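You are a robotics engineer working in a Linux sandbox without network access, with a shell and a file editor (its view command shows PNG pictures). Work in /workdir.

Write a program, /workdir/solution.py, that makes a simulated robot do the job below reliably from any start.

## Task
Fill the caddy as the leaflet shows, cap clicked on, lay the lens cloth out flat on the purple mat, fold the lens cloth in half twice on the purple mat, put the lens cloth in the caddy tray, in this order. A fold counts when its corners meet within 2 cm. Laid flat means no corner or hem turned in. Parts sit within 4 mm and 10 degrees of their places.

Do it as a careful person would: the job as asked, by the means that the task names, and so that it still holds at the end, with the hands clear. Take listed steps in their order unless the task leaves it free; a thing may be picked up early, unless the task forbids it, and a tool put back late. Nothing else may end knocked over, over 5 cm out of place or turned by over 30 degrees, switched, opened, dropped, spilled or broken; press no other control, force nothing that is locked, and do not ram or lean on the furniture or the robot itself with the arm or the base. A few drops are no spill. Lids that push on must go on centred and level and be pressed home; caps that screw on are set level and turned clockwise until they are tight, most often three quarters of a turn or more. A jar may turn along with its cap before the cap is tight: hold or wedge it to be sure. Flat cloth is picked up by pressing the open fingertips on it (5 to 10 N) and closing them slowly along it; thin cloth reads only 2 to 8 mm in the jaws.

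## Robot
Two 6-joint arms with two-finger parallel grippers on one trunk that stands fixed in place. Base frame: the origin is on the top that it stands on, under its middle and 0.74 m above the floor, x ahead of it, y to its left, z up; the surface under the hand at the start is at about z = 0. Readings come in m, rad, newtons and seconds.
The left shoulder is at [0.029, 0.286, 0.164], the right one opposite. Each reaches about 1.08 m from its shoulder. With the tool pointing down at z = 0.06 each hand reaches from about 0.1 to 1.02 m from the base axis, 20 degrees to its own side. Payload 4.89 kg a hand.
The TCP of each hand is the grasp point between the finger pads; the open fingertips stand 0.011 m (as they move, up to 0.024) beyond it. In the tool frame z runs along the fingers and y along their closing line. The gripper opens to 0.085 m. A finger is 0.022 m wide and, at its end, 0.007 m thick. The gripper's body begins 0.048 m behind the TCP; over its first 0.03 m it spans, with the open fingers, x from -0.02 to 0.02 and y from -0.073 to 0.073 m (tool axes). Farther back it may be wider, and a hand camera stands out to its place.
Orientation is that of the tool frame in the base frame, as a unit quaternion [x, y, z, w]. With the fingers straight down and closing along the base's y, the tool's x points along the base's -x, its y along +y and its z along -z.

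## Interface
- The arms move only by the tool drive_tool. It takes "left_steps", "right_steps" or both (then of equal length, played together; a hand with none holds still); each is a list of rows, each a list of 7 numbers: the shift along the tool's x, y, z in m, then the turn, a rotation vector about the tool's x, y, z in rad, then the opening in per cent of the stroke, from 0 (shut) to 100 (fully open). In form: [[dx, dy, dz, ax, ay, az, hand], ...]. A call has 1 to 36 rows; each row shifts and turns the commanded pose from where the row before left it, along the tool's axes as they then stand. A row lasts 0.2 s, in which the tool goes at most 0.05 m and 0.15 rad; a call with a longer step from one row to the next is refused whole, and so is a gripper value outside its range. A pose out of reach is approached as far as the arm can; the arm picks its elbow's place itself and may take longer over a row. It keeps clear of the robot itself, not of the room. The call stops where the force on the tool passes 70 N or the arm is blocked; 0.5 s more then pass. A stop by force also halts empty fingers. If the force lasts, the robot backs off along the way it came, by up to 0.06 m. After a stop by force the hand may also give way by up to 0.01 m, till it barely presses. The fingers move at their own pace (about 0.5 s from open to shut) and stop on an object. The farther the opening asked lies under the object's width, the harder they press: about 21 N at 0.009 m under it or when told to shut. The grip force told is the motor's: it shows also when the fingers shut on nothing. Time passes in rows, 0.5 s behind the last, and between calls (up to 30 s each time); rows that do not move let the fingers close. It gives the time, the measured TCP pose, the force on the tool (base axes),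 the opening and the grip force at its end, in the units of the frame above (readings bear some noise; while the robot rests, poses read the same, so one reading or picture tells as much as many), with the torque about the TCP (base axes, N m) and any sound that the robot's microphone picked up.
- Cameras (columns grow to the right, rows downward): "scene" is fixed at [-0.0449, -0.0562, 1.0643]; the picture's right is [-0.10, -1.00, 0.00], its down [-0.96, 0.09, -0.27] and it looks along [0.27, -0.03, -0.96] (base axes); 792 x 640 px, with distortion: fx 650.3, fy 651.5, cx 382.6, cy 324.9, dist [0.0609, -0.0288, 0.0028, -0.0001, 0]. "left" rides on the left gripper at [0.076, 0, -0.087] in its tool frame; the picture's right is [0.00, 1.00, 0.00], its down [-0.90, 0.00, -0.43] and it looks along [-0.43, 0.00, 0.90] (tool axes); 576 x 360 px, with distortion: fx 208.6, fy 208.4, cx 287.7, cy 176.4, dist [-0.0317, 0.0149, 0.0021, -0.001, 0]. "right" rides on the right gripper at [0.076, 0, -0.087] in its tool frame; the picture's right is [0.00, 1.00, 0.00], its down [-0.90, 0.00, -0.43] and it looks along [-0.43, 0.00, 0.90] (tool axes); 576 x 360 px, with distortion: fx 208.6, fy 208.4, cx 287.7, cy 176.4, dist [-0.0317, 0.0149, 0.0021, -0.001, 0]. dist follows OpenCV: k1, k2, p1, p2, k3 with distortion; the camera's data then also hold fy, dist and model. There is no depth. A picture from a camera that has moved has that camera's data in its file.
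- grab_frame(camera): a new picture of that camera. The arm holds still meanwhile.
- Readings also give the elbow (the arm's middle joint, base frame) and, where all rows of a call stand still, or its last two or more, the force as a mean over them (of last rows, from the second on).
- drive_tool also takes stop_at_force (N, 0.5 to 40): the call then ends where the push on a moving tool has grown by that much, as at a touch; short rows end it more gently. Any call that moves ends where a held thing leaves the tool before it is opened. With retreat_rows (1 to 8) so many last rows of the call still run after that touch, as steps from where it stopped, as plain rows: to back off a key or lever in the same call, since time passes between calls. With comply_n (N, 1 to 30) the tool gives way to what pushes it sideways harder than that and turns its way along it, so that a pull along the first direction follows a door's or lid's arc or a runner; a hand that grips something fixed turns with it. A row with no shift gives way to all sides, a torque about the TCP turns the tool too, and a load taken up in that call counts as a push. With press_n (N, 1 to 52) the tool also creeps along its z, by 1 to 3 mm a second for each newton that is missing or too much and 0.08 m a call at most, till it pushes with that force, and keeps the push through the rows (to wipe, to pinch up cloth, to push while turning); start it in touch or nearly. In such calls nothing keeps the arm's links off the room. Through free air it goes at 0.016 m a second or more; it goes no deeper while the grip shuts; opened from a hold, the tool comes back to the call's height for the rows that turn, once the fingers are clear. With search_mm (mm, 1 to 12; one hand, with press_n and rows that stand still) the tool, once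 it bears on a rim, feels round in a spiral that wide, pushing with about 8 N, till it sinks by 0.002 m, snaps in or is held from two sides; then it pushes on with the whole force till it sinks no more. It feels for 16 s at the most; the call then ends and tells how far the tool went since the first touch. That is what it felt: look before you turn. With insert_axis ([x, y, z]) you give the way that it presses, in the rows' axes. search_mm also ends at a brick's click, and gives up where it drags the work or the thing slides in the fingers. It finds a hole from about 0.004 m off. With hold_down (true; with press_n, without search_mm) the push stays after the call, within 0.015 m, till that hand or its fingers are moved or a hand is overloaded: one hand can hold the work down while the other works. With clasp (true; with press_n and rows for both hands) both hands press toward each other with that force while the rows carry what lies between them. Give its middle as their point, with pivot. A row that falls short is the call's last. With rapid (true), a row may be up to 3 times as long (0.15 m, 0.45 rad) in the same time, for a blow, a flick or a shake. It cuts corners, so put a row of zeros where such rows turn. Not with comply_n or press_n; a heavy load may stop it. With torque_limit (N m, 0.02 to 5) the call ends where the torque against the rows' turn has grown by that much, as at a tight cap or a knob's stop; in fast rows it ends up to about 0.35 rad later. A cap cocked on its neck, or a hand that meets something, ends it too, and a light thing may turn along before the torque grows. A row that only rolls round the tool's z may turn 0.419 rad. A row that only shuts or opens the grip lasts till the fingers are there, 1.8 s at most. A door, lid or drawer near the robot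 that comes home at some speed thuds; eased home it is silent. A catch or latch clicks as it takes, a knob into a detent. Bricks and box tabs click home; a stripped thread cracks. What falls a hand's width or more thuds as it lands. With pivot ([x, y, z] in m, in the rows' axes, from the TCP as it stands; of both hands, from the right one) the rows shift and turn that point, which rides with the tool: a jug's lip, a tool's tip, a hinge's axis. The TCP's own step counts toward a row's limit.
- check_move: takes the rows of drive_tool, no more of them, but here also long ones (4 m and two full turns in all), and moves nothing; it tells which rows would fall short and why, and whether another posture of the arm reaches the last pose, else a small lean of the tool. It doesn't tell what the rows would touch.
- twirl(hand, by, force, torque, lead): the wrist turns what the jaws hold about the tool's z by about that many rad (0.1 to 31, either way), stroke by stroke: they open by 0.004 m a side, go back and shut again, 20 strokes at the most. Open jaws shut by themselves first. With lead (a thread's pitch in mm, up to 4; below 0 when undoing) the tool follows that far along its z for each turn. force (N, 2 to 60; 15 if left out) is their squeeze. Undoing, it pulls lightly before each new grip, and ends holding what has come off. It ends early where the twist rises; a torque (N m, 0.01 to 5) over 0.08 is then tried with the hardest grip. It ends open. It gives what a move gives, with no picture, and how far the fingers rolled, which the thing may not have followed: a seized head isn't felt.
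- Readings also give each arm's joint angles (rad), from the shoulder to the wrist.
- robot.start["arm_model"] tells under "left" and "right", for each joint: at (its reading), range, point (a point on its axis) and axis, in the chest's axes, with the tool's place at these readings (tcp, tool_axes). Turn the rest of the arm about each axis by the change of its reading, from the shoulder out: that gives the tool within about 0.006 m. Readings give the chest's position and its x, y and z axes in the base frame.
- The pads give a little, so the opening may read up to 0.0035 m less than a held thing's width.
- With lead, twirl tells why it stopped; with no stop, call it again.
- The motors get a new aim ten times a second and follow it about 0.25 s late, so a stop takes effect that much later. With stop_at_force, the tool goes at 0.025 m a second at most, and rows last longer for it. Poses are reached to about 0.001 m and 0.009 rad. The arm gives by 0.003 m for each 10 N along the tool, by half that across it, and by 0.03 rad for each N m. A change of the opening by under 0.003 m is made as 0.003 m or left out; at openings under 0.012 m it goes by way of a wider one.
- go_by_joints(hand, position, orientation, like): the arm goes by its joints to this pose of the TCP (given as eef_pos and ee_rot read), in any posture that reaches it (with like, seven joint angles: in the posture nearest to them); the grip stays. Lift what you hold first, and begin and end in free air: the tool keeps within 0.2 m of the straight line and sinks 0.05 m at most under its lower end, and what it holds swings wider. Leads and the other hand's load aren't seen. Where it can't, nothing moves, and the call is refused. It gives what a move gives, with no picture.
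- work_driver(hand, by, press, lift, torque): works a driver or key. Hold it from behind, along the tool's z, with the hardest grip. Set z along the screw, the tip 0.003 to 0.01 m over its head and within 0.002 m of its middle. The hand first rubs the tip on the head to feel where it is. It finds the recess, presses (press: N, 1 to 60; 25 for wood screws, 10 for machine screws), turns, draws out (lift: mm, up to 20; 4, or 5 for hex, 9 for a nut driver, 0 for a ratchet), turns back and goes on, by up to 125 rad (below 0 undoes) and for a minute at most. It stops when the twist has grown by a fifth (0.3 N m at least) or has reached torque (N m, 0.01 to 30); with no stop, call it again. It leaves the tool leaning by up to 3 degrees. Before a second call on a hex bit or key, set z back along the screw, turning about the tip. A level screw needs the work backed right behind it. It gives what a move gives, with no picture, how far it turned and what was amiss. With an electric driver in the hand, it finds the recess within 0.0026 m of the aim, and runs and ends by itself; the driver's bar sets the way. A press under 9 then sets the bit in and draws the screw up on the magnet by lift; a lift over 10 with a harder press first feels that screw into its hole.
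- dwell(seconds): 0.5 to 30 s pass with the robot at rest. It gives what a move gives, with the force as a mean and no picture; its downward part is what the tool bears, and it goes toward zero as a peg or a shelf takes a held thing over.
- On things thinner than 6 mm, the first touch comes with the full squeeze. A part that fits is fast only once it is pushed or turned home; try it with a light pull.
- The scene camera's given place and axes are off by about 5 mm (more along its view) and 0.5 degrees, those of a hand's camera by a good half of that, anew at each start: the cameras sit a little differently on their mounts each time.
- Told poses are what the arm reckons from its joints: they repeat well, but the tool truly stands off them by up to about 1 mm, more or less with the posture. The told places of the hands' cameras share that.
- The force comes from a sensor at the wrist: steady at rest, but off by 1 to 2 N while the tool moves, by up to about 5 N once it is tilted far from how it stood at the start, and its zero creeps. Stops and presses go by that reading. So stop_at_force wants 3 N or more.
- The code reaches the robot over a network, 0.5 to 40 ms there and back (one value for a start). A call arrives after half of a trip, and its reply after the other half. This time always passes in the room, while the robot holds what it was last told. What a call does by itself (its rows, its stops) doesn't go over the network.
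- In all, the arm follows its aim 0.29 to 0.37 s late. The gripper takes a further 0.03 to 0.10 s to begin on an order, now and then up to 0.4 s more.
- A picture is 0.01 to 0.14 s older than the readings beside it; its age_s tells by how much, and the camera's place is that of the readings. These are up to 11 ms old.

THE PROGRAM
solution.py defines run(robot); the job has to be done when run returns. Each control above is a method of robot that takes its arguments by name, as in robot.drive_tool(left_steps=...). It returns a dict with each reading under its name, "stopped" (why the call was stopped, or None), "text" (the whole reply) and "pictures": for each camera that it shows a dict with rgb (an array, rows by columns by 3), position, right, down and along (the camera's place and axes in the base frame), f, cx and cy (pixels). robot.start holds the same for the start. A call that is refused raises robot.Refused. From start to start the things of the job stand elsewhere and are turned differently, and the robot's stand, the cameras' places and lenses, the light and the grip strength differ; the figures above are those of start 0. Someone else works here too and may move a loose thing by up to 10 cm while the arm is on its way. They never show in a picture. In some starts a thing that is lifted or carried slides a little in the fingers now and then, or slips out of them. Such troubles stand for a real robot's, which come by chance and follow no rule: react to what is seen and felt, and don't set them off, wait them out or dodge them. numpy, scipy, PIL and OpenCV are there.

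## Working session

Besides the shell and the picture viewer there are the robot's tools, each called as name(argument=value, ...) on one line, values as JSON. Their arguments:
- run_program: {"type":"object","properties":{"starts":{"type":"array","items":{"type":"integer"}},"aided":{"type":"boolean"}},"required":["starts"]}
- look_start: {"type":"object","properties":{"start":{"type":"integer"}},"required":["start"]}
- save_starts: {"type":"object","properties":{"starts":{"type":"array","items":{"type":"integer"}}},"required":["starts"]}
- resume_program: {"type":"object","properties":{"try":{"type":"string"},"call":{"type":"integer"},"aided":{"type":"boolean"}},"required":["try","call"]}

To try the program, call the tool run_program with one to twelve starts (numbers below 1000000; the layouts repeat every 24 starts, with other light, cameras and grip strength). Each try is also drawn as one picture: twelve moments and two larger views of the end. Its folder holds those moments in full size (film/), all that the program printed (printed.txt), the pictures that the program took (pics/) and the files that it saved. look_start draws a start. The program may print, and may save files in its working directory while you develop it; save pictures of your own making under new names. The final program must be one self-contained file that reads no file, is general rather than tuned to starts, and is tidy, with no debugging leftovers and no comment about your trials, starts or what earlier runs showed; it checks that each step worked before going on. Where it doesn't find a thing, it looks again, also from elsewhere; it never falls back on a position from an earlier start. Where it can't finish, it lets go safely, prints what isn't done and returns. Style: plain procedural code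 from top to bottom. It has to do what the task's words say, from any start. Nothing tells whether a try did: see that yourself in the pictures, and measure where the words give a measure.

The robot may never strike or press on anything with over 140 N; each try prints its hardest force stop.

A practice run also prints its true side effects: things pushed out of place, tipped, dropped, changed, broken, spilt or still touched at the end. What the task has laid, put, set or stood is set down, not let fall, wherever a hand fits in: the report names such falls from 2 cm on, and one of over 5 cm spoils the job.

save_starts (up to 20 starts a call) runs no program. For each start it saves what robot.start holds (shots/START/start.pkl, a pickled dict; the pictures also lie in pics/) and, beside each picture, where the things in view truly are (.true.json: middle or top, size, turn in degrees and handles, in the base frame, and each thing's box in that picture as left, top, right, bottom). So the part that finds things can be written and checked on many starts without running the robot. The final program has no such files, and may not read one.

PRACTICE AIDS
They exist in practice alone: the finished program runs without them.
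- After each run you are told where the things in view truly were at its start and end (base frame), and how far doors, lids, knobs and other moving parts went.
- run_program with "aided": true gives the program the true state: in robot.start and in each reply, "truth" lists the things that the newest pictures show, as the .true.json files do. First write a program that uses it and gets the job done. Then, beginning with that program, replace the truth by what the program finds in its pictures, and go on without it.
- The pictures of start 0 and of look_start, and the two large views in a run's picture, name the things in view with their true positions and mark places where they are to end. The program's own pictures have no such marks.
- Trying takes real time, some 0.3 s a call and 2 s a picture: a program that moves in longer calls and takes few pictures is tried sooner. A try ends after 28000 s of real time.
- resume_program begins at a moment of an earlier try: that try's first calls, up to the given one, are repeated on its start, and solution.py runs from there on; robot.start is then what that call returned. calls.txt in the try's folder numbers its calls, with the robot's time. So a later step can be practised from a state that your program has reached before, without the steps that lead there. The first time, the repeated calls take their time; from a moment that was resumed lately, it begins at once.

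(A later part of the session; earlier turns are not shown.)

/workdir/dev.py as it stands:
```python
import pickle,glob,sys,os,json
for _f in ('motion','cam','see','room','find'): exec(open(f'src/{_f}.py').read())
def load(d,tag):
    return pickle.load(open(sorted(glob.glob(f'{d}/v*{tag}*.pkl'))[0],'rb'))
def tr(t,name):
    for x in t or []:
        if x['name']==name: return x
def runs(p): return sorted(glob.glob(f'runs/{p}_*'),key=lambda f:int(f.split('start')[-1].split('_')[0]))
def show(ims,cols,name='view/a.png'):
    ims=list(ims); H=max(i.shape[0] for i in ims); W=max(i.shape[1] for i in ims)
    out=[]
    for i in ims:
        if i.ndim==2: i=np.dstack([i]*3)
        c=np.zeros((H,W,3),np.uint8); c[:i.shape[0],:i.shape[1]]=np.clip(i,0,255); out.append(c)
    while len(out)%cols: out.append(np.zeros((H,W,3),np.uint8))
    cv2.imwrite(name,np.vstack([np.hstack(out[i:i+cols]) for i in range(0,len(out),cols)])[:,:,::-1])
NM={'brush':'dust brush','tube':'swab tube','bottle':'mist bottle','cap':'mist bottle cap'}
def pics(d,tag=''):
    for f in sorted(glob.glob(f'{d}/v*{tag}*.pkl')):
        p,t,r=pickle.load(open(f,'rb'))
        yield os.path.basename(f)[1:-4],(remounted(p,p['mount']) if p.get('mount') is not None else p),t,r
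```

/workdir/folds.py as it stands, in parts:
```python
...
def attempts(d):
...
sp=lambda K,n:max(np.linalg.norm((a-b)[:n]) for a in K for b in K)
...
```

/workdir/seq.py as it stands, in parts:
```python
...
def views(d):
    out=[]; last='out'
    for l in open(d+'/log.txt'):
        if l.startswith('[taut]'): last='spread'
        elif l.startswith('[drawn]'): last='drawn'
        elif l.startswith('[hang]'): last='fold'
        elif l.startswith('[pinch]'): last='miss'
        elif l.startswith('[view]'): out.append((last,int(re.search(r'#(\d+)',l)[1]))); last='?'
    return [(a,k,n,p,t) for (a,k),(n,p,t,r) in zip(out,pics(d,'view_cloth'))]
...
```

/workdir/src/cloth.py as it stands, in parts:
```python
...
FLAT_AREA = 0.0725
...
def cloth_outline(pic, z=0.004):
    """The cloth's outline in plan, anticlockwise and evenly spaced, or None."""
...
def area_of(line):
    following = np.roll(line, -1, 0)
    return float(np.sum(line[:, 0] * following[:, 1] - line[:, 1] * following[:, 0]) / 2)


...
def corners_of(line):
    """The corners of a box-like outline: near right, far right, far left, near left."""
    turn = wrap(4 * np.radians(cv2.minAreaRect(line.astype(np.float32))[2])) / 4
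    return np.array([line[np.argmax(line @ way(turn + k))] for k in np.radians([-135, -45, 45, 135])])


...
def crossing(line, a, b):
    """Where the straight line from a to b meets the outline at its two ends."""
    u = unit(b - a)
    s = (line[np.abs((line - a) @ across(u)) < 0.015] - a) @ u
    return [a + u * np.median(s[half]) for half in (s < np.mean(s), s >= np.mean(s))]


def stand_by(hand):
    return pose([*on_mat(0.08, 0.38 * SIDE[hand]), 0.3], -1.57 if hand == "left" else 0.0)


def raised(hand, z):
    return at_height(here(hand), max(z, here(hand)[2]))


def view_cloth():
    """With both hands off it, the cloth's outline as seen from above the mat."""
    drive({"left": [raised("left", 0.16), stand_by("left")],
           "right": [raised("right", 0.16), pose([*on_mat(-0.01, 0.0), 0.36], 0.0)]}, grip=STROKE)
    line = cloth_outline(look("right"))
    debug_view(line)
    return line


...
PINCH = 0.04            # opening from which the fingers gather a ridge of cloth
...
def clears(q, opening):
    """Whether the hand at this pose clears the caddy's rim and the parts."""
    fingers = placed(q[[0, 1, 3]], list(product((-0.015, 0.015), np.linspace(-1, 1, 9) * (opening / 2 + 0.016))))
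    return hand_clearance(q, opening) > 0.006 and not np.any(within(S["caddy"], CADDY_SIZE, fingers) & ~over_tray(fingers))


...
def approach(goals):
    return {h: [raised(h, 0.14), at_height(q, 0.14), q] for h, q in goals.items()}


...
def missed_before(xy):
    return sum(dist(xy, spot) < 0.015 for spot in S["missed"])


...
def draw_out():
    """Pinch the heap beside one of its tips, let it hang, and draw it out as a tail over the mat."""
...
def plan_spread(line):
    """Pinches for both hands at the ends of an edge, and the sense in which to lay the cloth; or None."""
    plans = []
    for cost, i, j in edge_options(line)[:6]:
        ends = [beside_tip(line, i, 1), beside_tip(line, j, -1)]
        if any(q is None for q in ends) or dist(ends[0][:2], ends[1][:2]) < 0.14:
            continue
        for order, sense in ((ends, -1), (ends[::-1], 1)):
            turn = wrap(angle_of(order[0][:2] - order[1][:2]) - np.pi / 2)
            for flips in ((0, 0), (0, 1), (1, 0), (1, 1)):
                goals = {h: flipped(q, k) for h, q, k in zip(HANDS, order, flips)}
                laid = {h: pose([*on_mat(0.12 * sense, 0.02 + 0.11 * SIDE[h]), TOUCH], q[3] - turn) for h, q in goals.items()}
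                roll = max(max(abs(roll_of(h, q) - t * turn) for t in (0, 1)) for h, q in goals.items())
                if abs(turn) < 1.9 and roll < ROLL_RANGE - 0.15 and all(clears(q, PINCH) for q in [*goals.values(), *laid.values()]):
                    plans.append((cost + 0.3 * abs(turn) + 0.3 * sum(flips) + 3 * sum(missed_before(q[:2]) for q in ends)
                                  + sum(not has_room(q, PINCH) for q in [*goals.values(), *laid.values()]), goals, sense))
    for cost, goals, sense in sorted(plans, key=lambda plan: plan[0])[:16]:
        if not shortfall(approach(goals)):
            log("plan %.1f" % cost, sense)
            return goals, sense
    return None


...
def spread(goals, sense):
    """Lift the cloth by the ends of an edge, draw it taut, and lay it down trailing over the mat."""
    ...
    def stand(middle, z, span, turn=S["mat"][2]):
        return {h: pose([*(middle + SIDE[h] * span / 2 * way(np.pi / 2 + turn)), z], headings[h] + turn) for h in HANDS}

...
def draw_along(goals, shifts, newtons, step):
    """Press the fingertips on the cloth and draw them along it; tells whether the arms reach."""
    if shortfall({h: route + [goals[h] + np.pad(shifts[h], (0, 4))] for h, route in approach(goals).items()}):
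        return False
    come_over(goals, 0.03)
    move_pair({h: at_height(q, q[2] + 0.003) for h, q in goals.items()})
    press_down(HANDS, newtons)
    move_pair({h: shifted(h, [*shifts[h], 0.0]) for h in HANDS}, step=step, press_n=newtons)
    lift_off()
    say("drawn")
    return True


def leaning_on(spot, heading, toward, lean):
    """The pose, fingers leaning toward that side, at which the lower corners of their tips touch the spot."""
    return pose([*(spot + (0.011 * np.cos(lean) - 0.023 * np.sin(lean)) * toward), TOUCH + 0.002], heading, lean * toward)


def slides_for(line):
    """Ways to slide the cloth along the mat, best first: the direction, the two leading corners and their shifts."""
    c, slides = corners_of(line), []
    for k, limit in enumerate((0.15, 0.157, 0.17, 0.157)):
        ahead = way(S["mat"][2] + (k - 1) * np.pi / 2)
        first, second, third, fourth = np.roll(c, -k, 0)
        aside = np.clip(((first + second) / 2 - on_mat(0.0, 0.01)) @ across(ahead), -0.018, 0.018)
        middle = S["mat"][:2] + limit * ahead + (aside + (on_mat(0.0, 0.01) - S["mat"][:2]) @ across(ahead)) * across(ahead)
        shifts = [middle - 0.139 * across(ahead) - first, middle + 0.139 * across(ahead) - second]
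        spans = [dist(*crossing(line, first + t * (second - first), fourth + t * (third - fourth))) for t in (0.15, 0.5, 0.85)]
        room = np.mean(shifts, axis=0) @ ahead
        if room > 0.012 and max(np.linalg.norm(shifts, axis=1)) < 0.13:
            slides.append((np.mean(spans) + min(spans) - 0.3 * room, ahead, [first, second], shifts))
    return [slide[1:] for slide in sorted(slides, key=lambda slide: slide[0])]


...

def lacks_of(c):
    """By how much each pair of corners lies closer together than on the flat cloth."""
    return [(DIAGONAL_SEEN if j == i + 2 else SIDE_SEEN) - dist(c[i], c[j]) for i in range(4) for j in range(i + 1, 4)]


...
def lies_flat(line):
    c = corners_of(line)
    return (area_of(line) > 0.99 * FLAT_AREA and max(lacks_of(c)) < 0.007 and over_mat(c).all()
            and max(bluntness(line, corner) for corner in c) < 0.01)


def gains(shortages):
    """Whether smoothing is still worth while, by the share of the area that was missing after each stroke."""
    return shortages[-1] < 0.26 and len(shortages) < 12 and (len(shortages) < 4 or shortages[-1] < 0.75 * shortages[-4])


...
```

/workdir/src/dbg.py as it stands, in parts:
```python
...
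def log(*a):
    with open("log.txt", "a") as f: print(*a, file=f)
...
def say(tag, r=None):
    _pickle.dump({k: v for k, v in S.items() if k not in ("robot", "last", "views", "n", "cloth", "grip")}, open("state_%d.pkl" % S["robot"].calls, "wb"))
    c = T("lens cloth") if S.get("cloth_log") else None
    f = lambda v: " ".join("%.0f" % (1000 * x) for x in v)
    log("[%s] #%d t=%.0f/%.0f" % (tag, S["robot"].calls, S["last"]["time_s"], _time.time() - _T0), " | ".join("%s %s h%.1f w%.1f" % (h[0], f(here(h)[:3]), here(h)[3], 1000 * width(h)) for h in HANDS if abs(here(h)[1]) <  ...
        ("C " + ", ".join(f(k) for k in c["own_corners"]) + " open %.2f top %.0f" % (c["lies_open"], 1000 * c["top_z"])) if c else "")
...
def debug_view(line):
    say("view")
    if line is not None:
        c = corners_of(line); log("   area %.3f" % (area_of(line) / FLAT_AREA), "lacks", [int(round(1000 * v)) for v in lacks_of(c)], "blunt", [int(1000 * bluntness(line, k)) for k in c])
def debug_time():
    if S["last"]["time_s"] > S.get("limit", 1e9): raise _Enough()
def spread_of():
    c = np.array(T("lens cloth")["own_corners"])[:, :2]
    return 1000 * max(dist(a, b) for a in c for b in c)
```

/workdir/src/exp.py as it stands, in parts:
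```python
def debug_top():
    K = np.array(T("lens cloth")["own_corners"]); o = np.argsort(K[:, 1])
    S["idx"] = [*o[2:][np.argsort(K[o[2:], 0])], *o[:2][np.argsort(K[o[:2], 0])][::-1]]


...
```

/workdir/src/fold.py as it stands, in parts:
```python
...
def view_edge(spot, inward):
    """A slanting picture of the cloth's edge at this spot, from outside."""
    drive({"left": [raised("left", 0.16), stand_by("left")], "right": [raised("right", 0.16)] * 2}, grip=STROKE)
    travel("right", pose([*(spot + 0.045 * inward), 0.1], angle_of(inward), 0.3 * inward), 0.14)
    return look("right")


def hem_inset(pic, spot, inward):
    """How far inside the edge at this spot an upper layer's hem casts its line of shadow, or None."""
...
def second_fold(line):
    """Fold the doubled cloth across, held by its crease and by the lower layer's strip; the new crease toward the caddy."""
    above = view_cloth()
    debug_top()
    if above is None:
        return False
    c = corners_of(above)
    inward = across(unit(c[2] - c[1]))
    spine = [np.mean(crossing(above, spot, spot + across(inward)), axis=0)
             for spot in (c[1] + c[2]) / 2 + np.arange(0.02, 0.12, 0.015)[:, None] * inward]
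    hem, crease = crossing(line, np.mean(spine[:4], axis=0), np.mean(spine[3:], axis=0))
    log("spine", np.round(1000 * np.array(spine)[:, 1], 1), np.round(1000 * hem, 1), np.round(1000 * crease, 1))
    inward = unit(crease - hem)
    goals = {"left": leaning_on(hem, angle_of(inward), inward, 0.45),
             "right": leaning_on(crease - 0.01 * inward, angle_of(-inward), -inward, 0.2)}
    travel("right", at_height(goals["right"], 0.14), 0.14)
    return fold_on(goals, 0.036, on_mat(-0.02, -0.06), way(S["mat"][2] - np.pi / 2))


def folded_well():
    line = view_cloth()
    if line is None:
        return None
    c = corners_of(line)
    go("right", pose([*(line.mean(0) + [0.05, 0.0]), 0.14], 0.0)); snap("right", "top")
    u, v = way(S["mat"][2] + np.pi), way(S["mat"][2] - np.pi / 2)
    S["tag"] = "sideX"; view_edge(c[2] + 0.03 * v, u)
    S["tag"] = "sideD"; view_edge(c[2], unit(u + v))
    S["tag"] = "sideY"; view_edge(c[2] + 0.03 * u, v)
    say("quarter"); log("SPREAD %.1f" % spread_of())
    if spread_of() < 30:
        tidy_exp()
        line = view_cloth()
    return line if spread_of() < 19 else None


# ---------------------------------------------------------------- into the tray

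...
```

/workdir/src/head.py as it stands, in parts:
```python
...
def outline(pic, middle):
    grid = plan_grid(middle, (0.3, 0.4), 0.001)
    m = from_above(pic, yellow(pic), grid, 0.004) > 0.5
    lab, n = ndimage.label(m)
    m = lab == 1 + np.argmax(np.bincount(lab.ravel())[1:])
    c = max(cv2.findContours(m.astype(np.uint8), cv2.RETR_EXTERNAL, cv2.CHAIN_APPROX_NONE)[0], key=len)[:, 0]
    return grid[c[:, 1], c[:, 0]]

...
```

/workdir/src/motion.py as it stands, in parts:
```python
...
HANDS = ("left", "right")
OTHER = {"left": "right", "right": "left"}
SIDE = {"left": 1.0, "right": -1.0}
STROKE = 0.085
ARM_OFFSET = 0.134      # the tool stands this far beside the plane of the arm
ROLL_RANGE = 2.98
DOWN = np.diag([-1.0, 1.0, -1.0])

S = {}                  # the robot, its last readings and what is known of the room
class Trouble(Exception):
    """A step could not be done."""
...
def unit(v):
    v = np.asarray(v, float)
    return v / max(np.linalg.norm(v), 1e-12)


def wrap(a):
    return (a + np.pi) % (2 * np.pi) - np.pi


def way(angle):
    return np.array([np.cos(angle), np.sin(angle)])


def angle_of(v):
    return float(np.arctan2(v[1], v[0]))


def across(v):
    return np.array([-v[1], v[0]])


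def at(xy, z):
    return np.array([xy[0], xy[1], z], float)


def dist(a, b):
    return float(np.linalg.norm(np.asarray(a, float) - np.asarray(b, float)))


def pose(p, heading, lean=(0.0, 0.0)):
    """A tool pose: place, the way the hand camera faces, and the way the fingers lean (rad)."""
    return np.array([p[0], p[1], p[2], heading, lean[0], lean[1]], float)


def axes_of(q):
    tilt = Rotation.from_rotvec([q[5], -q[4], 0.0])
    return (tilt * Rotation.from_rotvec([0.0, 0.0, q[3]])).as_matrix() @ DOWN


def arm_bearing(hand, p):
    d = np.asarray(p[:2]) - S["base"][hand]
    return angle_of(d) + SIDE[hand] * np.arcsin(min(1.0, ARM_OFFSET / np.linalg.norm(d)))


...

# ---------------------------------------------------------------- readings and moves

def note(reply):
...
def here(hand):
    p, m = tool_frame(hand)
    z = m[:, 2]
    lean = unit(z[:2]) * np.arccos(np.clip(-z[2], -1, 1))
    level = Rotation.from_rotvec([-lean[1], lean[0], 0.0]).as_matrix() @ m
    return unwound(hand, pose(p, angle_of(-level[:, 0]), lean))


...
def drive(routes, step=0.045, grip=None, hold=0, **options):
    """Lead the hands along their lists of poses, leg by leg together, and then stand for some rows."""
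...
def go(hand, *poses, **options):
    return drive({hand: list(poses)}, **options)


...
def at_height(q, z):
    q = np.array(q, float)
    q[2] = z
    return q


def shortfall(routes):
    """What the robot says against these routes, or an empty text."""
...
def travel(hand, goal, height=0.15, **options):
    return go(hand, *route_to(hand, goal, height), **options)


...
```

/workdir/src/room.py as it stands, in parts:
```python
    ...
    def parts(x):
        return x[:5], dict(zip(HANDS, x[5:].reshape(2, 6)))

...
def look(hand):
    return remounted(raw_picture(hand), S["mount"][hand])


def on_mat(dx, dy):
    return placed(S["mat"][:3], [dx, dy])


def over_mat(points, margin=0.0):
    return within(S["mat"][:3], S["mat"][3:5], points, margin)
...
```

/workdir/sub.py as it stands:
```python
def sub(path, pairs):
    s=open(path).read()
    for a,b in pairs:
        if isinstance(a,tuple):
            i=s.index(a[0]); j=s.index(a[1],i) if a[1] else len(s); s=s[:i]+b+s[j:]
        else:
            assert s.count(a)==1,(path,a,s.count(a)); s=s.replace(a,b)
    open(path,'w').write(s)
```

```bash
cd /workdir; cat > /tmp/f4.py <<'P'
import sys
exec(open('dev.py').read()); exec(open('src/cloth.py').read()); exec(open('src/fold.py').read())
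from folds import attempts,sp
for d in runs('037')+runs('038'):
    A=attempts(d)
    if not A: continue
    S.update(pickle.load(open(sorted(glob.glob(d+'/state_*.pkl'))[-1],'rb')))
    L=list(pics(d,'')); tops=[i for i,x in enumerate(L) if x[0].endswith('_top')]
    for a,i in zip(A,tops):
        K=a['two'][a['idx']]; s=''
        for j in (i-1,i):
            line=cloth_outline(L[j][1],0.007); c=corners_of(line)
            u=unit(c[1]-c[0]+c[2]-c[3]); v=across(u)
            wx=[1000*dist(*crossing(line,c[0]+t*(c[3]-c[0]),c[1]+t*(c[2]-c[1]))) for t in(.2,.85)]
            wy=[1000*dist(*crossing(line,c[0]+t*(c[1]-c[0]),c[3]+t*(c[2]-c[3]))) for t in(.2,.85)]
            s+=' a%.3f wx %3.0f %3.0f wy %3.0f %3.0f |'%(area_of(line)/FLAT_AREA,*wx,*wy)
        line=cloth_outline(L[i-1][1]); c=corners_of(line); u, v = way(S["mat"][2] + np.pi), way(S["mat"][2] - np.pi / 2)
        ins=[]
        for tag,inw,al in (('sideX',u,v),('sideY',v,u)):
            P=[x for x in L[i:i+4] if tag in x[0]]
            if P: ins.append(hem_inset(P[0][1],c[2]+0.028*al,inw))
        print(d[7]+d[-2:],'%2.0f/%2.0f'%(sp(K,2),sp(K,3)),'xs %2d ys %2d'%(np.ptp(K[:,0]),np.ptp(K[:,1])),'U+ in %3d %3d'%tuple((K.max(0)-K[0])[:2]),s,[None if x is None else round(1000*x) for x in ins])
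P
python3 /tmp/f4.py
```

```text
751 10/17 xs  6 ys 10 U+ in   6   4  a0.249 wx 133 135 wy 135 137 | a0.262 wx 135 137 wy 140 142 | [10, 5]
752 12/15 xs 12 ys  4 U+ in  12   0  a0.244 wx 131 136 wy 133 136 | a0.257 wx 134 141 wy 137 138 | [13, None]
752 17/17 xs 16 ys 11 U+ in  16   1  a0.239 wx 126 136 wy 130 135 | a0.253 wx 130 140 wy 134 138 | [14, None]
754 22/26 xs 20 ys 10 U+ in  20  10  a0.249 wx 134 134 wy 134 137 | a0.260 wx 136 136 wy 138 141 | [15, None]
755 18/18 xs 18 ys  9 U+ in  18   1  a0.240 wx 134 131 wy 135 132 | a0.251 wx 135 133 wy 138 134 | [17, None]
758 11/16 xs  5 ys 11 U+ in   5   0  a0.239 wx 128 129 wy 134 136 | a0.251 wx 131 133 wy 136 139 | [None, 8]
759 13/13 xs  7 ys 13 U+ in   7   6  a0.247 wx 134 135 wy 135 135 | a0.256 wx 134 137 wy 138 138 | [10, 5]
760 17/25 xs 17 ys  7 U+ in  17   3  a0.243 wx 132 133 wy 133 135 | a0.252 wx 135 135 wy 136 137 | [16, 6]
853 12/13 xs 10 ys  9 U+ in   3   3  a0.239 wx 133 135 wy 127 135 | a0.252 wx 132 139 wy 130 139 | [7, None]
854 13/16 xs  8 ys 13 U+ in   8   3  a0.249 wx 134 134 wy 135 137 | a0.259 wx 137 137 wy 138 141 | [10, None]
862 70/71 xs 70 ys 36 U+ in  70  22  a0.273 wx 138 176 wy 116 129 | a0.277 wx 141 170 wy 122 130 | [48, None]
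863 12/13 xs 12 ys  9 U+ in  12   2  a0.243 wx 133 136 wy 133 132 | a0.254 wx 136 137 wy 135 137 | [9, None]
865 19/19 xs 15 ys 11 U+ in  12   3  a0.234 wx 130 129 wy 130 134 | a0.244 wx 131 130 wy 133 138 | [13, None]
865 70/70 xs 64 ys 36 U+ in  57   1  a0.269 wx 142 170 wy 123 123 | a0.279 wx 144 170 wy 124 125 | [38, None]
866  9/13 xs  5 ys  8 U+ in   3   4  a0.243 wx 132 132 wy 132 136 | a0.253 wx 133 135 wy 135 139 | [10, None]
867 32/32 xs 15 ys 31 U+ in   8   0  a0.238 wx 132 136 wy 128 132 | a0.247 wx 133 136 wy 131 136 | [11, 5]
```

```bash
cd /workdir && python3 - <<'P'
from sub import sub
sub('src/motion.py',[('''# ---------------------------------------------------------------- readings and moves
''','''def wrist_points(hand, q):
    """Points along the hand and the links of its wrist."""
    along = axes_of(q)[:, 2]
    centre = q[:3] - 0.242 * along
    normal = at(across(way(arm_bearing(hand, centre))), 0.0)
    knuckle = centre + 0.1 * unit(np.cross(normal, along))
    chain = [q[:3] - 0.06 * along, centre, knuckle, knuckle + 0.127 * SIDE[hand] * normal]
    return np.vstack([np.linspace(a, b, 8) for a, b in zip(chain, chain[1:])])


def wrist_gap(goals):
    left, right = (wrist_points(h, goals[h]) for h in HANDS)
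    return np.linalg.norm(left[:, None] - right, axis=-1).min()


# ---------------------------------------------------------------- readings and moves
''')])
P
cat > /tmp/g1.py <<'P'
import sys,re; sys.argv=sys.argv[:1]
exec(open('seq.py').read()); exec(open('src/parts.py').read()); exec(open('src/cloth.py').read())
S['base']={h: np.array([0.06, 0.42 * SIDE[h]]) for h in HANDS}
print(np.round(wrist_points('left',pose([0.5337,0.1727,0.1624],0.0))[[7,15,23]],4))
for d in runs('038'):
    S.update(pickle.load(open(sorted(glob.glob(d+'/state_*.pkl'),key=lambda f:int(f.split('_')[-1][:-4]))[-1],'rb')))
    V=views(d); i=-1; blocked=False; out=[]
    for l in open(d+'/log.txt'):
        if l.startswith('[view]'): i+=1; blocked=False
        if 'other arm' in l and 'STOP' in l: blocked=True
        if l.startswith('smooth'):
            a=np.array([float(x) for x in l[8:l.index(']')].split()]); rest=l[l.index(']')+1:]; lean=float(rest.split()[0]); ends=eval(rest[rest.index('('):rest.index(')')+1])
            line=cloth_outline(V[i][3]); sl=slides_for(line)
            for rank,(ahead,corners,shifts) in enumerate(sl):
                if ahead@a>0.9:
                    heading = angle_of(across(ahead)); heading += np.pi * (way(heading) @ [1.0, -1.0] < 0); outward = [-across(ahead), across(ahead)]
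                    goals = {h: leaning_on(corners[k] - 0.04 * ahead - 0.02 * outward[k], heading, outward[k], lean) for h, k in zip(HANDS, ends)}
                    g2={h:goals[h]+np.pad(shifts[k],(0,4)) for h,k in zip(HANDS,ends)}
                    out.append('%s%s r%d %d/%d%s'%({(0,1):'^',(0,-1):'v',(1,0):'>',(-1,0):'<'}[tuple(a.astype(int))],lean,rank,1000*wrist_gap(goals),1000*wrist_gap(g2),' BLOCK' if blocked else ''))
    print(d[-2:],'; '.join(out))
for mx,my in((.33,-.04),(.38,-.09),(.38,.01)):
    i=np.array([-1.,0]); g={"left": leaning_on(np.array([mx+.055,my+.02]), np.pi, i, 0.45),"right": leaning_on(np.array([mx-.075,my+.02]), 0, -i, 0.2)}; print('fold2',wrist_gap(g))
P
python3 /tmp/g1.py
```

```text
[[0.5337 0.1727 0.4044]
 [0.4363 0.1953 0.4044]
 [0.4649 0.319  0.4044]]
50 v0.12 r0 118/146; >0.25 r0 108/128; <0.25 r0 107/128; >0.25 r0 113/128; <0.25 r0 111/128; >0.25 r0 113/128; v0.12 r0 121/144; ^0.25 r0 72/68 BLOCK
52 >0.25 r0 109/128; <0.25 r0 102/128; >0.25 r0 114/128; ^0.12 r0 108/115; v0.12 r0 98/107; v0.25 r0 82/97; ^0.25 r0 72/66 BLOCK
53 ^0.12 r0 131/116; v0.12 r0 117/146; ^0.12 r0 97/116; v0.25 r0 83/96; ^0.12 r0 105/116; v0.25 r0 82/97; ^0.25 r0 85/91; v0.25 r0 84/96
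54 v0.12 r0 111/144; ^0.12 r0 112/115; v0.25 r0 80/94
57 
61 
62 v0.12 r0 86/134; ^0.12 r0 122/139; v0.12 r0 100/133; ^0.12 r0 100/106; v0.12 r0 95/111; ^0.12 r0 103/107; v0.12 r0 125/113
63 v0.12 r0 119/147; ^0.12 r0 113/120; v0.25 r0 83/97
64 ^0.25 r0 111/93; v0.25 r0 97/94; ^0.12 r0 115/116; v0.12 r0 96/108; ^0.25 r0 81/91; v0.25 r0 85/97; ^0.25 r0 48/64; ^0.25 r0 50/64 BLOCK; ^0.25 r0 49/64 BLOCK; v0.12 r0 101/109; ^0.25 r0 81/93; v0.25 r0 81/96; v0.25 r0 89/97; ^0.25 r0 50/65 BLOCK; ^0.25 r0 50/65 BLOCK; ^0.25 r0 51/65 BLOCK; v0.12 r0 106/109; ^0.12 r0 110/116; v0.25 r0 90/95; ^0.12 r0 106/115; v0.25 r0 86/94
65 ^0.12 r0 111/116; v0.12 r0 117/109; ^0.12 r0 108/115; v0.12 r0 109/108; ^0.25 r0 82/90; v0.25 r0 86/97; ^0.12 r0 107/116; v0.25 r0 81/97
66 v0.12 r0 93/111; ^0.12 r0 101/107; v0.12 r0 99/111; ^0.25 r0 48/54; ^0.12 r0 96/107; v0.12 r0 111/112; >0.25 r0 98/128; <0.25 r0 110/128; >0.25 r0 108/128; v0.12 r0 101/111; ^0.12 r0 109/138
67 v0.12 r0 93/109; ^0.25 r0 96/89; v0.25 r0 90/94; ^0.25 r0 82/89
fold2 0.1619765050798012
fold2 0.1619765050798012
fold2 0.1619765050798012
```

```bash
cd /workdir && cat > /tmp/c1.py <<'P'
exec(open('dev.py').read())
for d in runs('037')+runs('038'):
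    old=None; prev=None
    for n,p,t,r in pics(d,''):
        c=[x for x in t or [] if x['name'] in('caddy','care caddy') or x['name'].endswith('caddy')]
        if not c: continue
        v=np.array([*c[0]['centre'][:2],np.radians(c[0]['yaw'])*0.1])
        if old is not None and np.linalg.norm([*(v-old)[:2],0.1*wrap(10*(v-old)[2])])>0.0015: print(d[5:],prev,'->',n,'t=%.0f'%r['time_s'],np.round(1000*(v-old)[:2],1),'%.1f deg'%np.degrees(wrap(10*(v-old)[2])))
        old=v; prev=n
P
python3 /tmp/c1.py
```

```text
037_start52 017_right_view_caddy -> 018_right_view_caddy t=94 [0. 0.] -1.0 deg
037_start60 018_right_view_caddy -> 019_right_view_caddy t=124 [-2.  0.] 0.0 deg
037_start62 012_right_hover_over -> 013_right_view_caddy t=60 [2. 1.] 0.0 deg
037_start62 013_right_view_caddy -> 014_right_view_caddy t=83 [-1. -2.] 0.0 deg
037_start62 015_right_view_caddy -> 016_right_hover_over t=137 [-1.  0.] 1.0 deg
037_start65 014_right_view_caddy -> 015_right_view_caddy t=86 [-1.  2.] -1.0 deg
037_start65 018_right_view_caddy -> 019_right_view_caddy t=125 [-3.  0.] 1.0 deg
038_start52 016_right_view_caddy -> 017_right_view_caddy t=93 [ 2. -1.] 0.0 deg
038_start52 019_right_view_caddy -> 020_right_view_caddy t=130 [ 0. -2.] -1.0 deg
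038_start52 027_right_view_caddy -> 028_right_view_caddy t=190 [ 1. -1.] -1.0 deg
038_start57 010_right_view_caddy -> 011_right_view_caddy t=66 [ 0. -4.] 0.0 deg
038_start62 010_right_view_caddy -> 011_right_view_caddy t=68 [0. 0.] -2.0 deg
038_start63 013_right_view_caddy -> 014_right_view_caddy t=76 [-1. -2.] -1.0 deg
038_start67 018_right_view_caddy -> 019_right_view_caddy t=113 [-1. -1.] -1.0 deg
```

```bash
cd /workdir && cat sub.py | head -20; python3 - <<'P'
exec(open('dev.py').read())
for n,p,t,r in pics('runs/038_start66','in_tray'):
    print([x for x in t if x['name']=='lens cloth']); print([x['name'] for x in t])
P
cat runs/038_start66/printed.txt | head; ls runs/038_start66 | grep -v "^state\|^v[0-9]"
```

```text
def sub(path, pairs):
    s=open(path).read()
    for a,b in pairs:
        if isinstance(a,tuple):
            i=s.index(a[0]); j=s.index(a[1],i) if a[1] else len(s); s=s[:i]+b+s[j:]
        else:
            assert s.count(a)==1,(path,a,s.count(a)); s=s.replace(a,b)
    open(path,'w').write(s)
[{'name': 'lens cloth', 'centre': [0.325, -0.292, 0.009], 'corners': [[0.252, -0.23, 0.009], [0.255, -0.352, 0.021], [0.389, -0.363, 0.008], [0.391, -0.226, 0.008]], 'top_z': 0.025, 'own_corners': [[0.393, -0.229, 0.013], [0.39, -0.227, 0.011], [0.391, -0.226, 0.008], [0.385, -0.23, 0.006]], 'lies_open': 0.25}]
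['dust brush', 'swab tube', 'mist bottle', 'mist bottle cap', 'lens cloth', 'purple mat', 'caddy tray', 'cleaning caddy', 'leaflet']
DONE 701
calls.txt
film
film.png
log.txt
pics
printed.txt
solution.py
```

```bash
cd /workdir && python3 - <<'P'
from sub import sub
sub('src/cloth.py',[
('''def view_cloth():
    """With both hands off it, the cloth's outline as seen from above the mat."""
    drive({"left": [raised("left", 0.16), stand_by("left")],
           "right": [raised("right", 0.16), pose([*on_mat(-0.01, 0.0), 0.36], 0.0)]}, grip=STROKE)
    line = cloth_outline(look("right"))
    debug_view(line)
    return line
''','''def view_from(stand):
    """A picture by the right hand, the left one standing by; arms that hinder each other part sideways first."""
    for _ in range(3):
        drive({"left": [raised("left", 0.16), stand_by("left")], "right": [raised("right", 0.16), at_height(stand, max(0.16, stand[2]))]},
              grip=STROKE)
        if dist(here("right")[:2], stand[:2]) < 0.02:
            break
        for h in HANDS:
            q = here(h)
            go(h, pose(q[:3] + at(0.03 * unit(q[:2] - here(OTHER[h])[:2]) + [0.0, 0.05 * SIDE[h]], 0.02), q[3]))
    if stand[2] < 0.16:
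        go("right", stand)
    return look("right")


def view_cloth():
    """The cloth's outline as seen from above the mat."""
    S["tag"] = "view_cloth"
    S["above"] = view_from(pose([*on_mat(-0.01, 0.0), 0.36], 0.0))
    line = cloth_outline(S["above"])
    debug_view(line)
    return line
'''),
('''                if abs(turn) < 1.9 and roll < ROLL_RANGE - 0.15 and all(clears(q, PINCH) for q in [*goals.values(), *laid.values()]):
                    plans.append((cost + 0.3 * abs(turn) + 0.3 * sum(flips) + 3 * sum(missed_before(q[:2]) for q in ends)
''','''                if (abs(turn) < 1.9 and roll < ROLL_RANGE - 0.15 and wrist_gap(goals) > ARM_GAP
                        and all(clears(q, PINCH) for q in [*goals.values(), *laid.values()])):
                    plans.append((cost + 0.3 * (abs(turn) + sum(flips) + sense) + 3 * sum(missed_before(q[:2]) for q in ends)
'''),
('''    if shortfall({h: route + [goals[h] + np.pad(shifts[h], (0, 4))] for h, route in approach(goals).items()}):
        return False
''','''    ends = {h: q + np.pad(shifts[h], (0, 4)) for h, q in goals.items()}
    if (min(wrist_gap(goals), wrist_gap(ends)) < ARM_GAP or not all(clears(q, 0.03) for q in [*goals.values(), *ends.values()])
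            or shortfall({h: route + [ends[h]] for h, route in approach(goals).items()})):
        return False
'''),
(('def slides_for(line):','def lacks_of(c):'),'''def slides_for(line, length, earlier):
    """Ways to slide the cloth along the mat, best first: the direction, the two leading corners and their shifts."""
    c, slides = corners_of(line), []
    for k, limit in enumerate((0.15, 0.157, 0.17, 0.157)):
        ahead = way(S["mat"][2] + (k - 1) * np.pi / 2)
        first, second, third, fourth = np.roll(c, -k, 0)
        middle = (first + second) / 2
        aside = (middle - on_mat(0.0, 0.01)) @ across(ahead)
        room = min(length, limit - (middle - S["mat"][:2]) @ ahead)
        middle = middle + room * ahead + (np.clip(aside, -0.018, 0.018) - aside) * across(ahead)
        shifts = [middle - 0.139 * across(ahead) - first, middle + 0.139 * across(ahead) - second]
        spans = [dist(*crossing(line, first + t * (second - first), fourth + t * (third - fourth))) for t in (0.15, 0.5, 0.85)]
        if room > 0.012 and max(np.linalg.norm(shifts, axis=1)) < 0.13:
            repeats = sum(abs(ahead @ trail) for trail in earlier[-3:])
            slides.append((np.mean(spans) + min(spans) - 0.3 * room + 0.004 * repeats, ahead, [first, second], shifts))
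    return [slide[1:] for slide in sorted(slides, key=lambda slide: slide[0])]


def smooth(line, earlier):
    """Slide the cloth by two corners while drawing them apart, which unrolls its hems and irons out its ridges."""
    variant = np.random.RandomState(int(1e7 * abs(S["mat"][2])) + S["robot"].calls).randint(4)
    inset = (0.04, 0.027)[variant % 2]
    length = 0.028 if variant > 1 and area_of(line) > 0.945 * FLAT_AREA else 0.07
    for ahead, corners, shifts in slides_for(line, length, earlier):
        heading = angle_of(across(ahead))
        heading += np.pi * (way(heading) @ [1.0, -1.0] < 0)
        outward = [-across(ahead), across(ahead)]
        for lean, ends in product((0.25, 0.12, 0.0), ((0, 1), (1, 0))):
            goals = {h: leaning_on(corners[k] - inset * ahead - 0.02 * outward[k], heading, outward[k], lean) for h, k in zip(HANDS, ends)}
            if goals["left"][1] > goals["right"][1] - 0.1 and draw_along(goals, {h: shifts[k] for h, k in zip(HANDS, ends)}, 5, 0.01):
                log("smooth", np.round(ahead), lean, ends, np.round(1000 * np.array(shifts)).ravel(), "VAR", inset, length)
                S["trail"] = -ahead
                return True
    return False


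'''),
(('def gains(shortages):',None),'''def far_corner_heights(line):
    """How high the tips of the two far corners stand, from their shift between the view from above and a slanting one."""
    S["tag"] = "far"
    pic = view_from(pose([*on_mat(-0.02, 0.02), 0.17], 0.0, (0.55, 0.0)))
    slanted, c, heights = cloth_outline(pic), corners_of(line), []
    for k in (1, 2):
        tip = slanted[np.argmax(slanted @ (c[k] - c[k - 2]))]
        slants = [(c[k] - p["position"][:2]) / p["position"][2] for p in (S["above"], pic)]
        change = slants[1] - slants[0]
        heights.append(0.004 + (tip - c[k]) @ change / (change @ change))
    say("far"); log("HEIGHTS", np.round(1000 * np.array(heights), 1))
    return np.array(heights)


def gains(shortages):
    """Whether smoothing is still worth while, by the share of the area that was missing after each stroke."""
    return shortages[-1] < 0.26 and len(shortages) < 12 and (len(shortages) < 5 or shortages[-1] < max(0.03, 0.75 * shortages[-5]))


def lay_flat():
    """Spread and smooth the cloth till its outline is the whole square and its far corners lie down; gives that outline."""
    shortages, trails, idle, bearable = [], [], 0, 0.0115
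    for _ in range(80):
        line = view_cloth()
        if line is None or over_mat(line).mean() < 0.4 or idle > 2:
            draw_out()
            shortages, trails, idle = [], [], 0
            continue
        debug_time()
        shortages.append(1.0 - area_of(line) / FLAT_AREA)
        if lies_flat(line):
            heights = far_corner_heights(line)
            if heights.max() < bearable:
                return line
            bearable += 0.002
            S["trail"] = np.array([0.0, np.sign(heights[1] - heights[0])])      # take it up by the side with the curled corner
        elif gains(shortages) and smooth(line, trails):
            trails.append(S["trail"])
            continue
        plan = plan_spread(line)
        if plan:
            spread(*plan)
        shortages, trails, idle = [], [], 3 if not plan else idle + 1 if S["missed"] else 0
    raise Trouble("the lens cloth could not be laid flat")
''')])
sub('src/motion.py',[("ROLL_RANGE = 2.98\n","ARM_GAP = 0.09          # the middles of the two wrists' links need this much room\nROLL_RANGE = 2.98\n")])
sub('src/fold.py',[
('''    drive({"left": [raised("left", 0.16), stand_by("left")], "right": [raised("right", 0.16)] * 2}, grip=STROKE)
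    travel("right", pose([*(spot + 0.045 * inward), 0.1], angle_of(inward), 0.3 * inward), 0.14)
    return look("right")
''','''    view_from(None)
'''),
])
P
grep -n "view_from(None)" -B3 src/fold.py
```

```text
6-
7-def view_edge(spot, inward):
8-    """A slanting picture of the cloth's edge at this spot, from outside."""
9:    view_from(None)
```

```bash
cd /workdir && python3 - <<'P'
from sub import sub
sub('src/cloth.py',[
(('def view_from(stand):','def view_cloth():'),'''def view_from(stand):
    """A picture by the right hand, the left one standing by; arms that hinder each other part sideways first."""
    for _ in range(3):
        drive({"left": [raised("left", 0.16), stand_by("left"), stand_by("left")],
               "right": [raised("right", 0.16), at_height(stand, max(0.16, stand[2])), stand]}, grip=STROKE)
        if dist(here("right")[:3], stand[:3]) < 0.02:
            break
        for h in HANDS:
            q = here(h)
            go(h, pose(q[:3] + at(0.03 * unit(q[:2] - here(OTHER[h])[:2]) + [0.0, 0.05 * SIDE[h]], 0.02), q[3]))
    return look("right")


'''),
('''def stand_by(hand):''','''def spans_of(line, corners, shares):
    """The outline's widths from the side between the first two corners to the opposite one, at these shares of its length."""
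    first, second, third, fourth = corners
    return [dist(*crossing(line, first + t * (second - first), fourth + t * (third - fourth))) for t in shares]


def stand_by(hand):'''),
('''        first, second, third, fourth = np.roll(c, -k, 0)
        middle = (first + second) / 2''','''        first, second = np.roll(c, -k, 0)[:2]
        middle = (first + second) / 2'''),
('''[dist(*crossing(line, first + t * (second - first), fourth + t * (third - fourth))) for t in (0.15, 0.5, 0.85)]
        if room''','''spans_of(line, np.roll(c, -k, 0), (0.15, 0.5, 0.85))
        if room'''),
])
sub('src/fold.py',[
('''    view_from(None)
''','''    S["tag"] = S.get("tag") or "view_edge"
    return view_from(pose([*(spot + 0.045 * inward), 0.1], angle_of(inward), 0.3 * inward))
'''),
('''    debug_top()
''',''),
(('def folded_well():','# ---------------------------------------------------------------- into the tray'),'''def quartered(line, slack):
    """Whether the outline is a quarter of the flat cloth, as it is only when the layers cover each other."""
    c = corners_of(line)
    spans = [span for k in (0, 1) for span in spans_of(line, np.roll(c, -k, 0), (0.2, 0.8))]
    log("spans", np.round(1000 * np.array(spans)))
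    return 0.122 - slack < min(spans) and max(spans) < 0.1405 + slack


def folded_well(slack):
    """The outline of the cloth if its corners meet, judged by its size and by the top layer's hems; else None."""
    view_cloth()
    say("quarter"); log("SPREAD %.1f" % spread_of())
    line = cloth_outline(S["above"], 0.007)
    if line is None or not quartered(line, slack):
        return None
    corner, back, right = corners_of(line)[2], way(S["mat"][2] + np.pi), way(S["mat"][2] - np.pi / 2)
    for inward, along, most in ((back, right, 0.0147), (right, back, 0.012)):
        spot = corner + 0.028 * along
        S["tag"] = "side"
        inset = hem_inset(view_edge(spot, inward), spot, inward)
        log("inset", inset)
        if inset is not None and inset > most + slack:
            return None
    return line


'''),
])
P
cat > /tmp/f5.py <<'P'
exec(open('dev.py').read()); exec(open('src/cloth.py').read()); exec(open('src/fold.py').read())
log=print
for d in runs('037')+runs('038'):
    S.update(pickle.load(open(sorted(glob.glob(d+'/state_*.pkl'))[-1],'rb')))
    for n,p,t,r in pics(d,'in_tray'):
        line=cloth_outline(p,0.012)
        if line is not None: print(d[5:],n,np.round(p['position']-np.append(line.mean(0),0),2),end=' '); quartered(line,0)
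P
python3 /tmp/f5.py
```

```text
037_start51 052_right_in_tray [-0.02 -0.    0.29] spans [139. 145. 133. 134.]
037_start55 048_right_in_tray [-0.02 -0.01  0.29] spans [135. 143. 134. 133.]
037_start58 052_right_in_tray [-0.02  0.    0.29] spans [140. 146. 131. 131.]
037_start59 045_right_in_tray [-0.02  0.01  0.29] spans [137. 139. 131. 134.]
037_start60 052_right_in_tray [-0.02  0.    0.29] spans [136. 138. 133. 135.]
038_start53 074_left_in_tray [-0.01 -0.    0.29] spans [137. 142. 134. 139.]
038_start54 054_left_in_tray [-0.02  0.01  0.29] spans [138. 140. 134. 134.]
038_start63 052_right_in_tray [-0.02 -0.01  0.29] spans [138. 141. 130. 138.]
038_start66 058_right_in_tray [-0.02  0.01  0.29] spans [134. 136. 131. 134.]
```

```bash
cd /workdir && cat > /tmp/m1.py <<'P'
exec(open('dev.py').read())
for d in runs('037')+runs('038')+runs('015')+runs('014')+runs('013')+runs('036')+runs('033'):
    old={}
    for n,p,t,r in pics(d,''):
        for x in t or []:
            if x['name'] in('purple mat','cleaning caddy','leaflet') or (x['name'] in NM.values() and x['centre'][1]>-0.05 and x['centre'][2]<0.055) or (x['name']=='lens cloth' and x['centre'][1]>0.1):
                c=np.array(x['centre'][:2])
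                if x['name'] in old and dist(c,old[x['name']])>0.02: print(d[5:],n,x['name'],np.round(1000*(c-old[x['name']])))
                old[x['name']]=c
P
python3 /tmp/m1.py
```

```text
Traceback (most recent call last):
  File "/tmp/m1.py", line 7, in <module>
    c=np.array(x['centre'][:2])
               ~^^^^^^^^^^
KeyError: 'centre'
```

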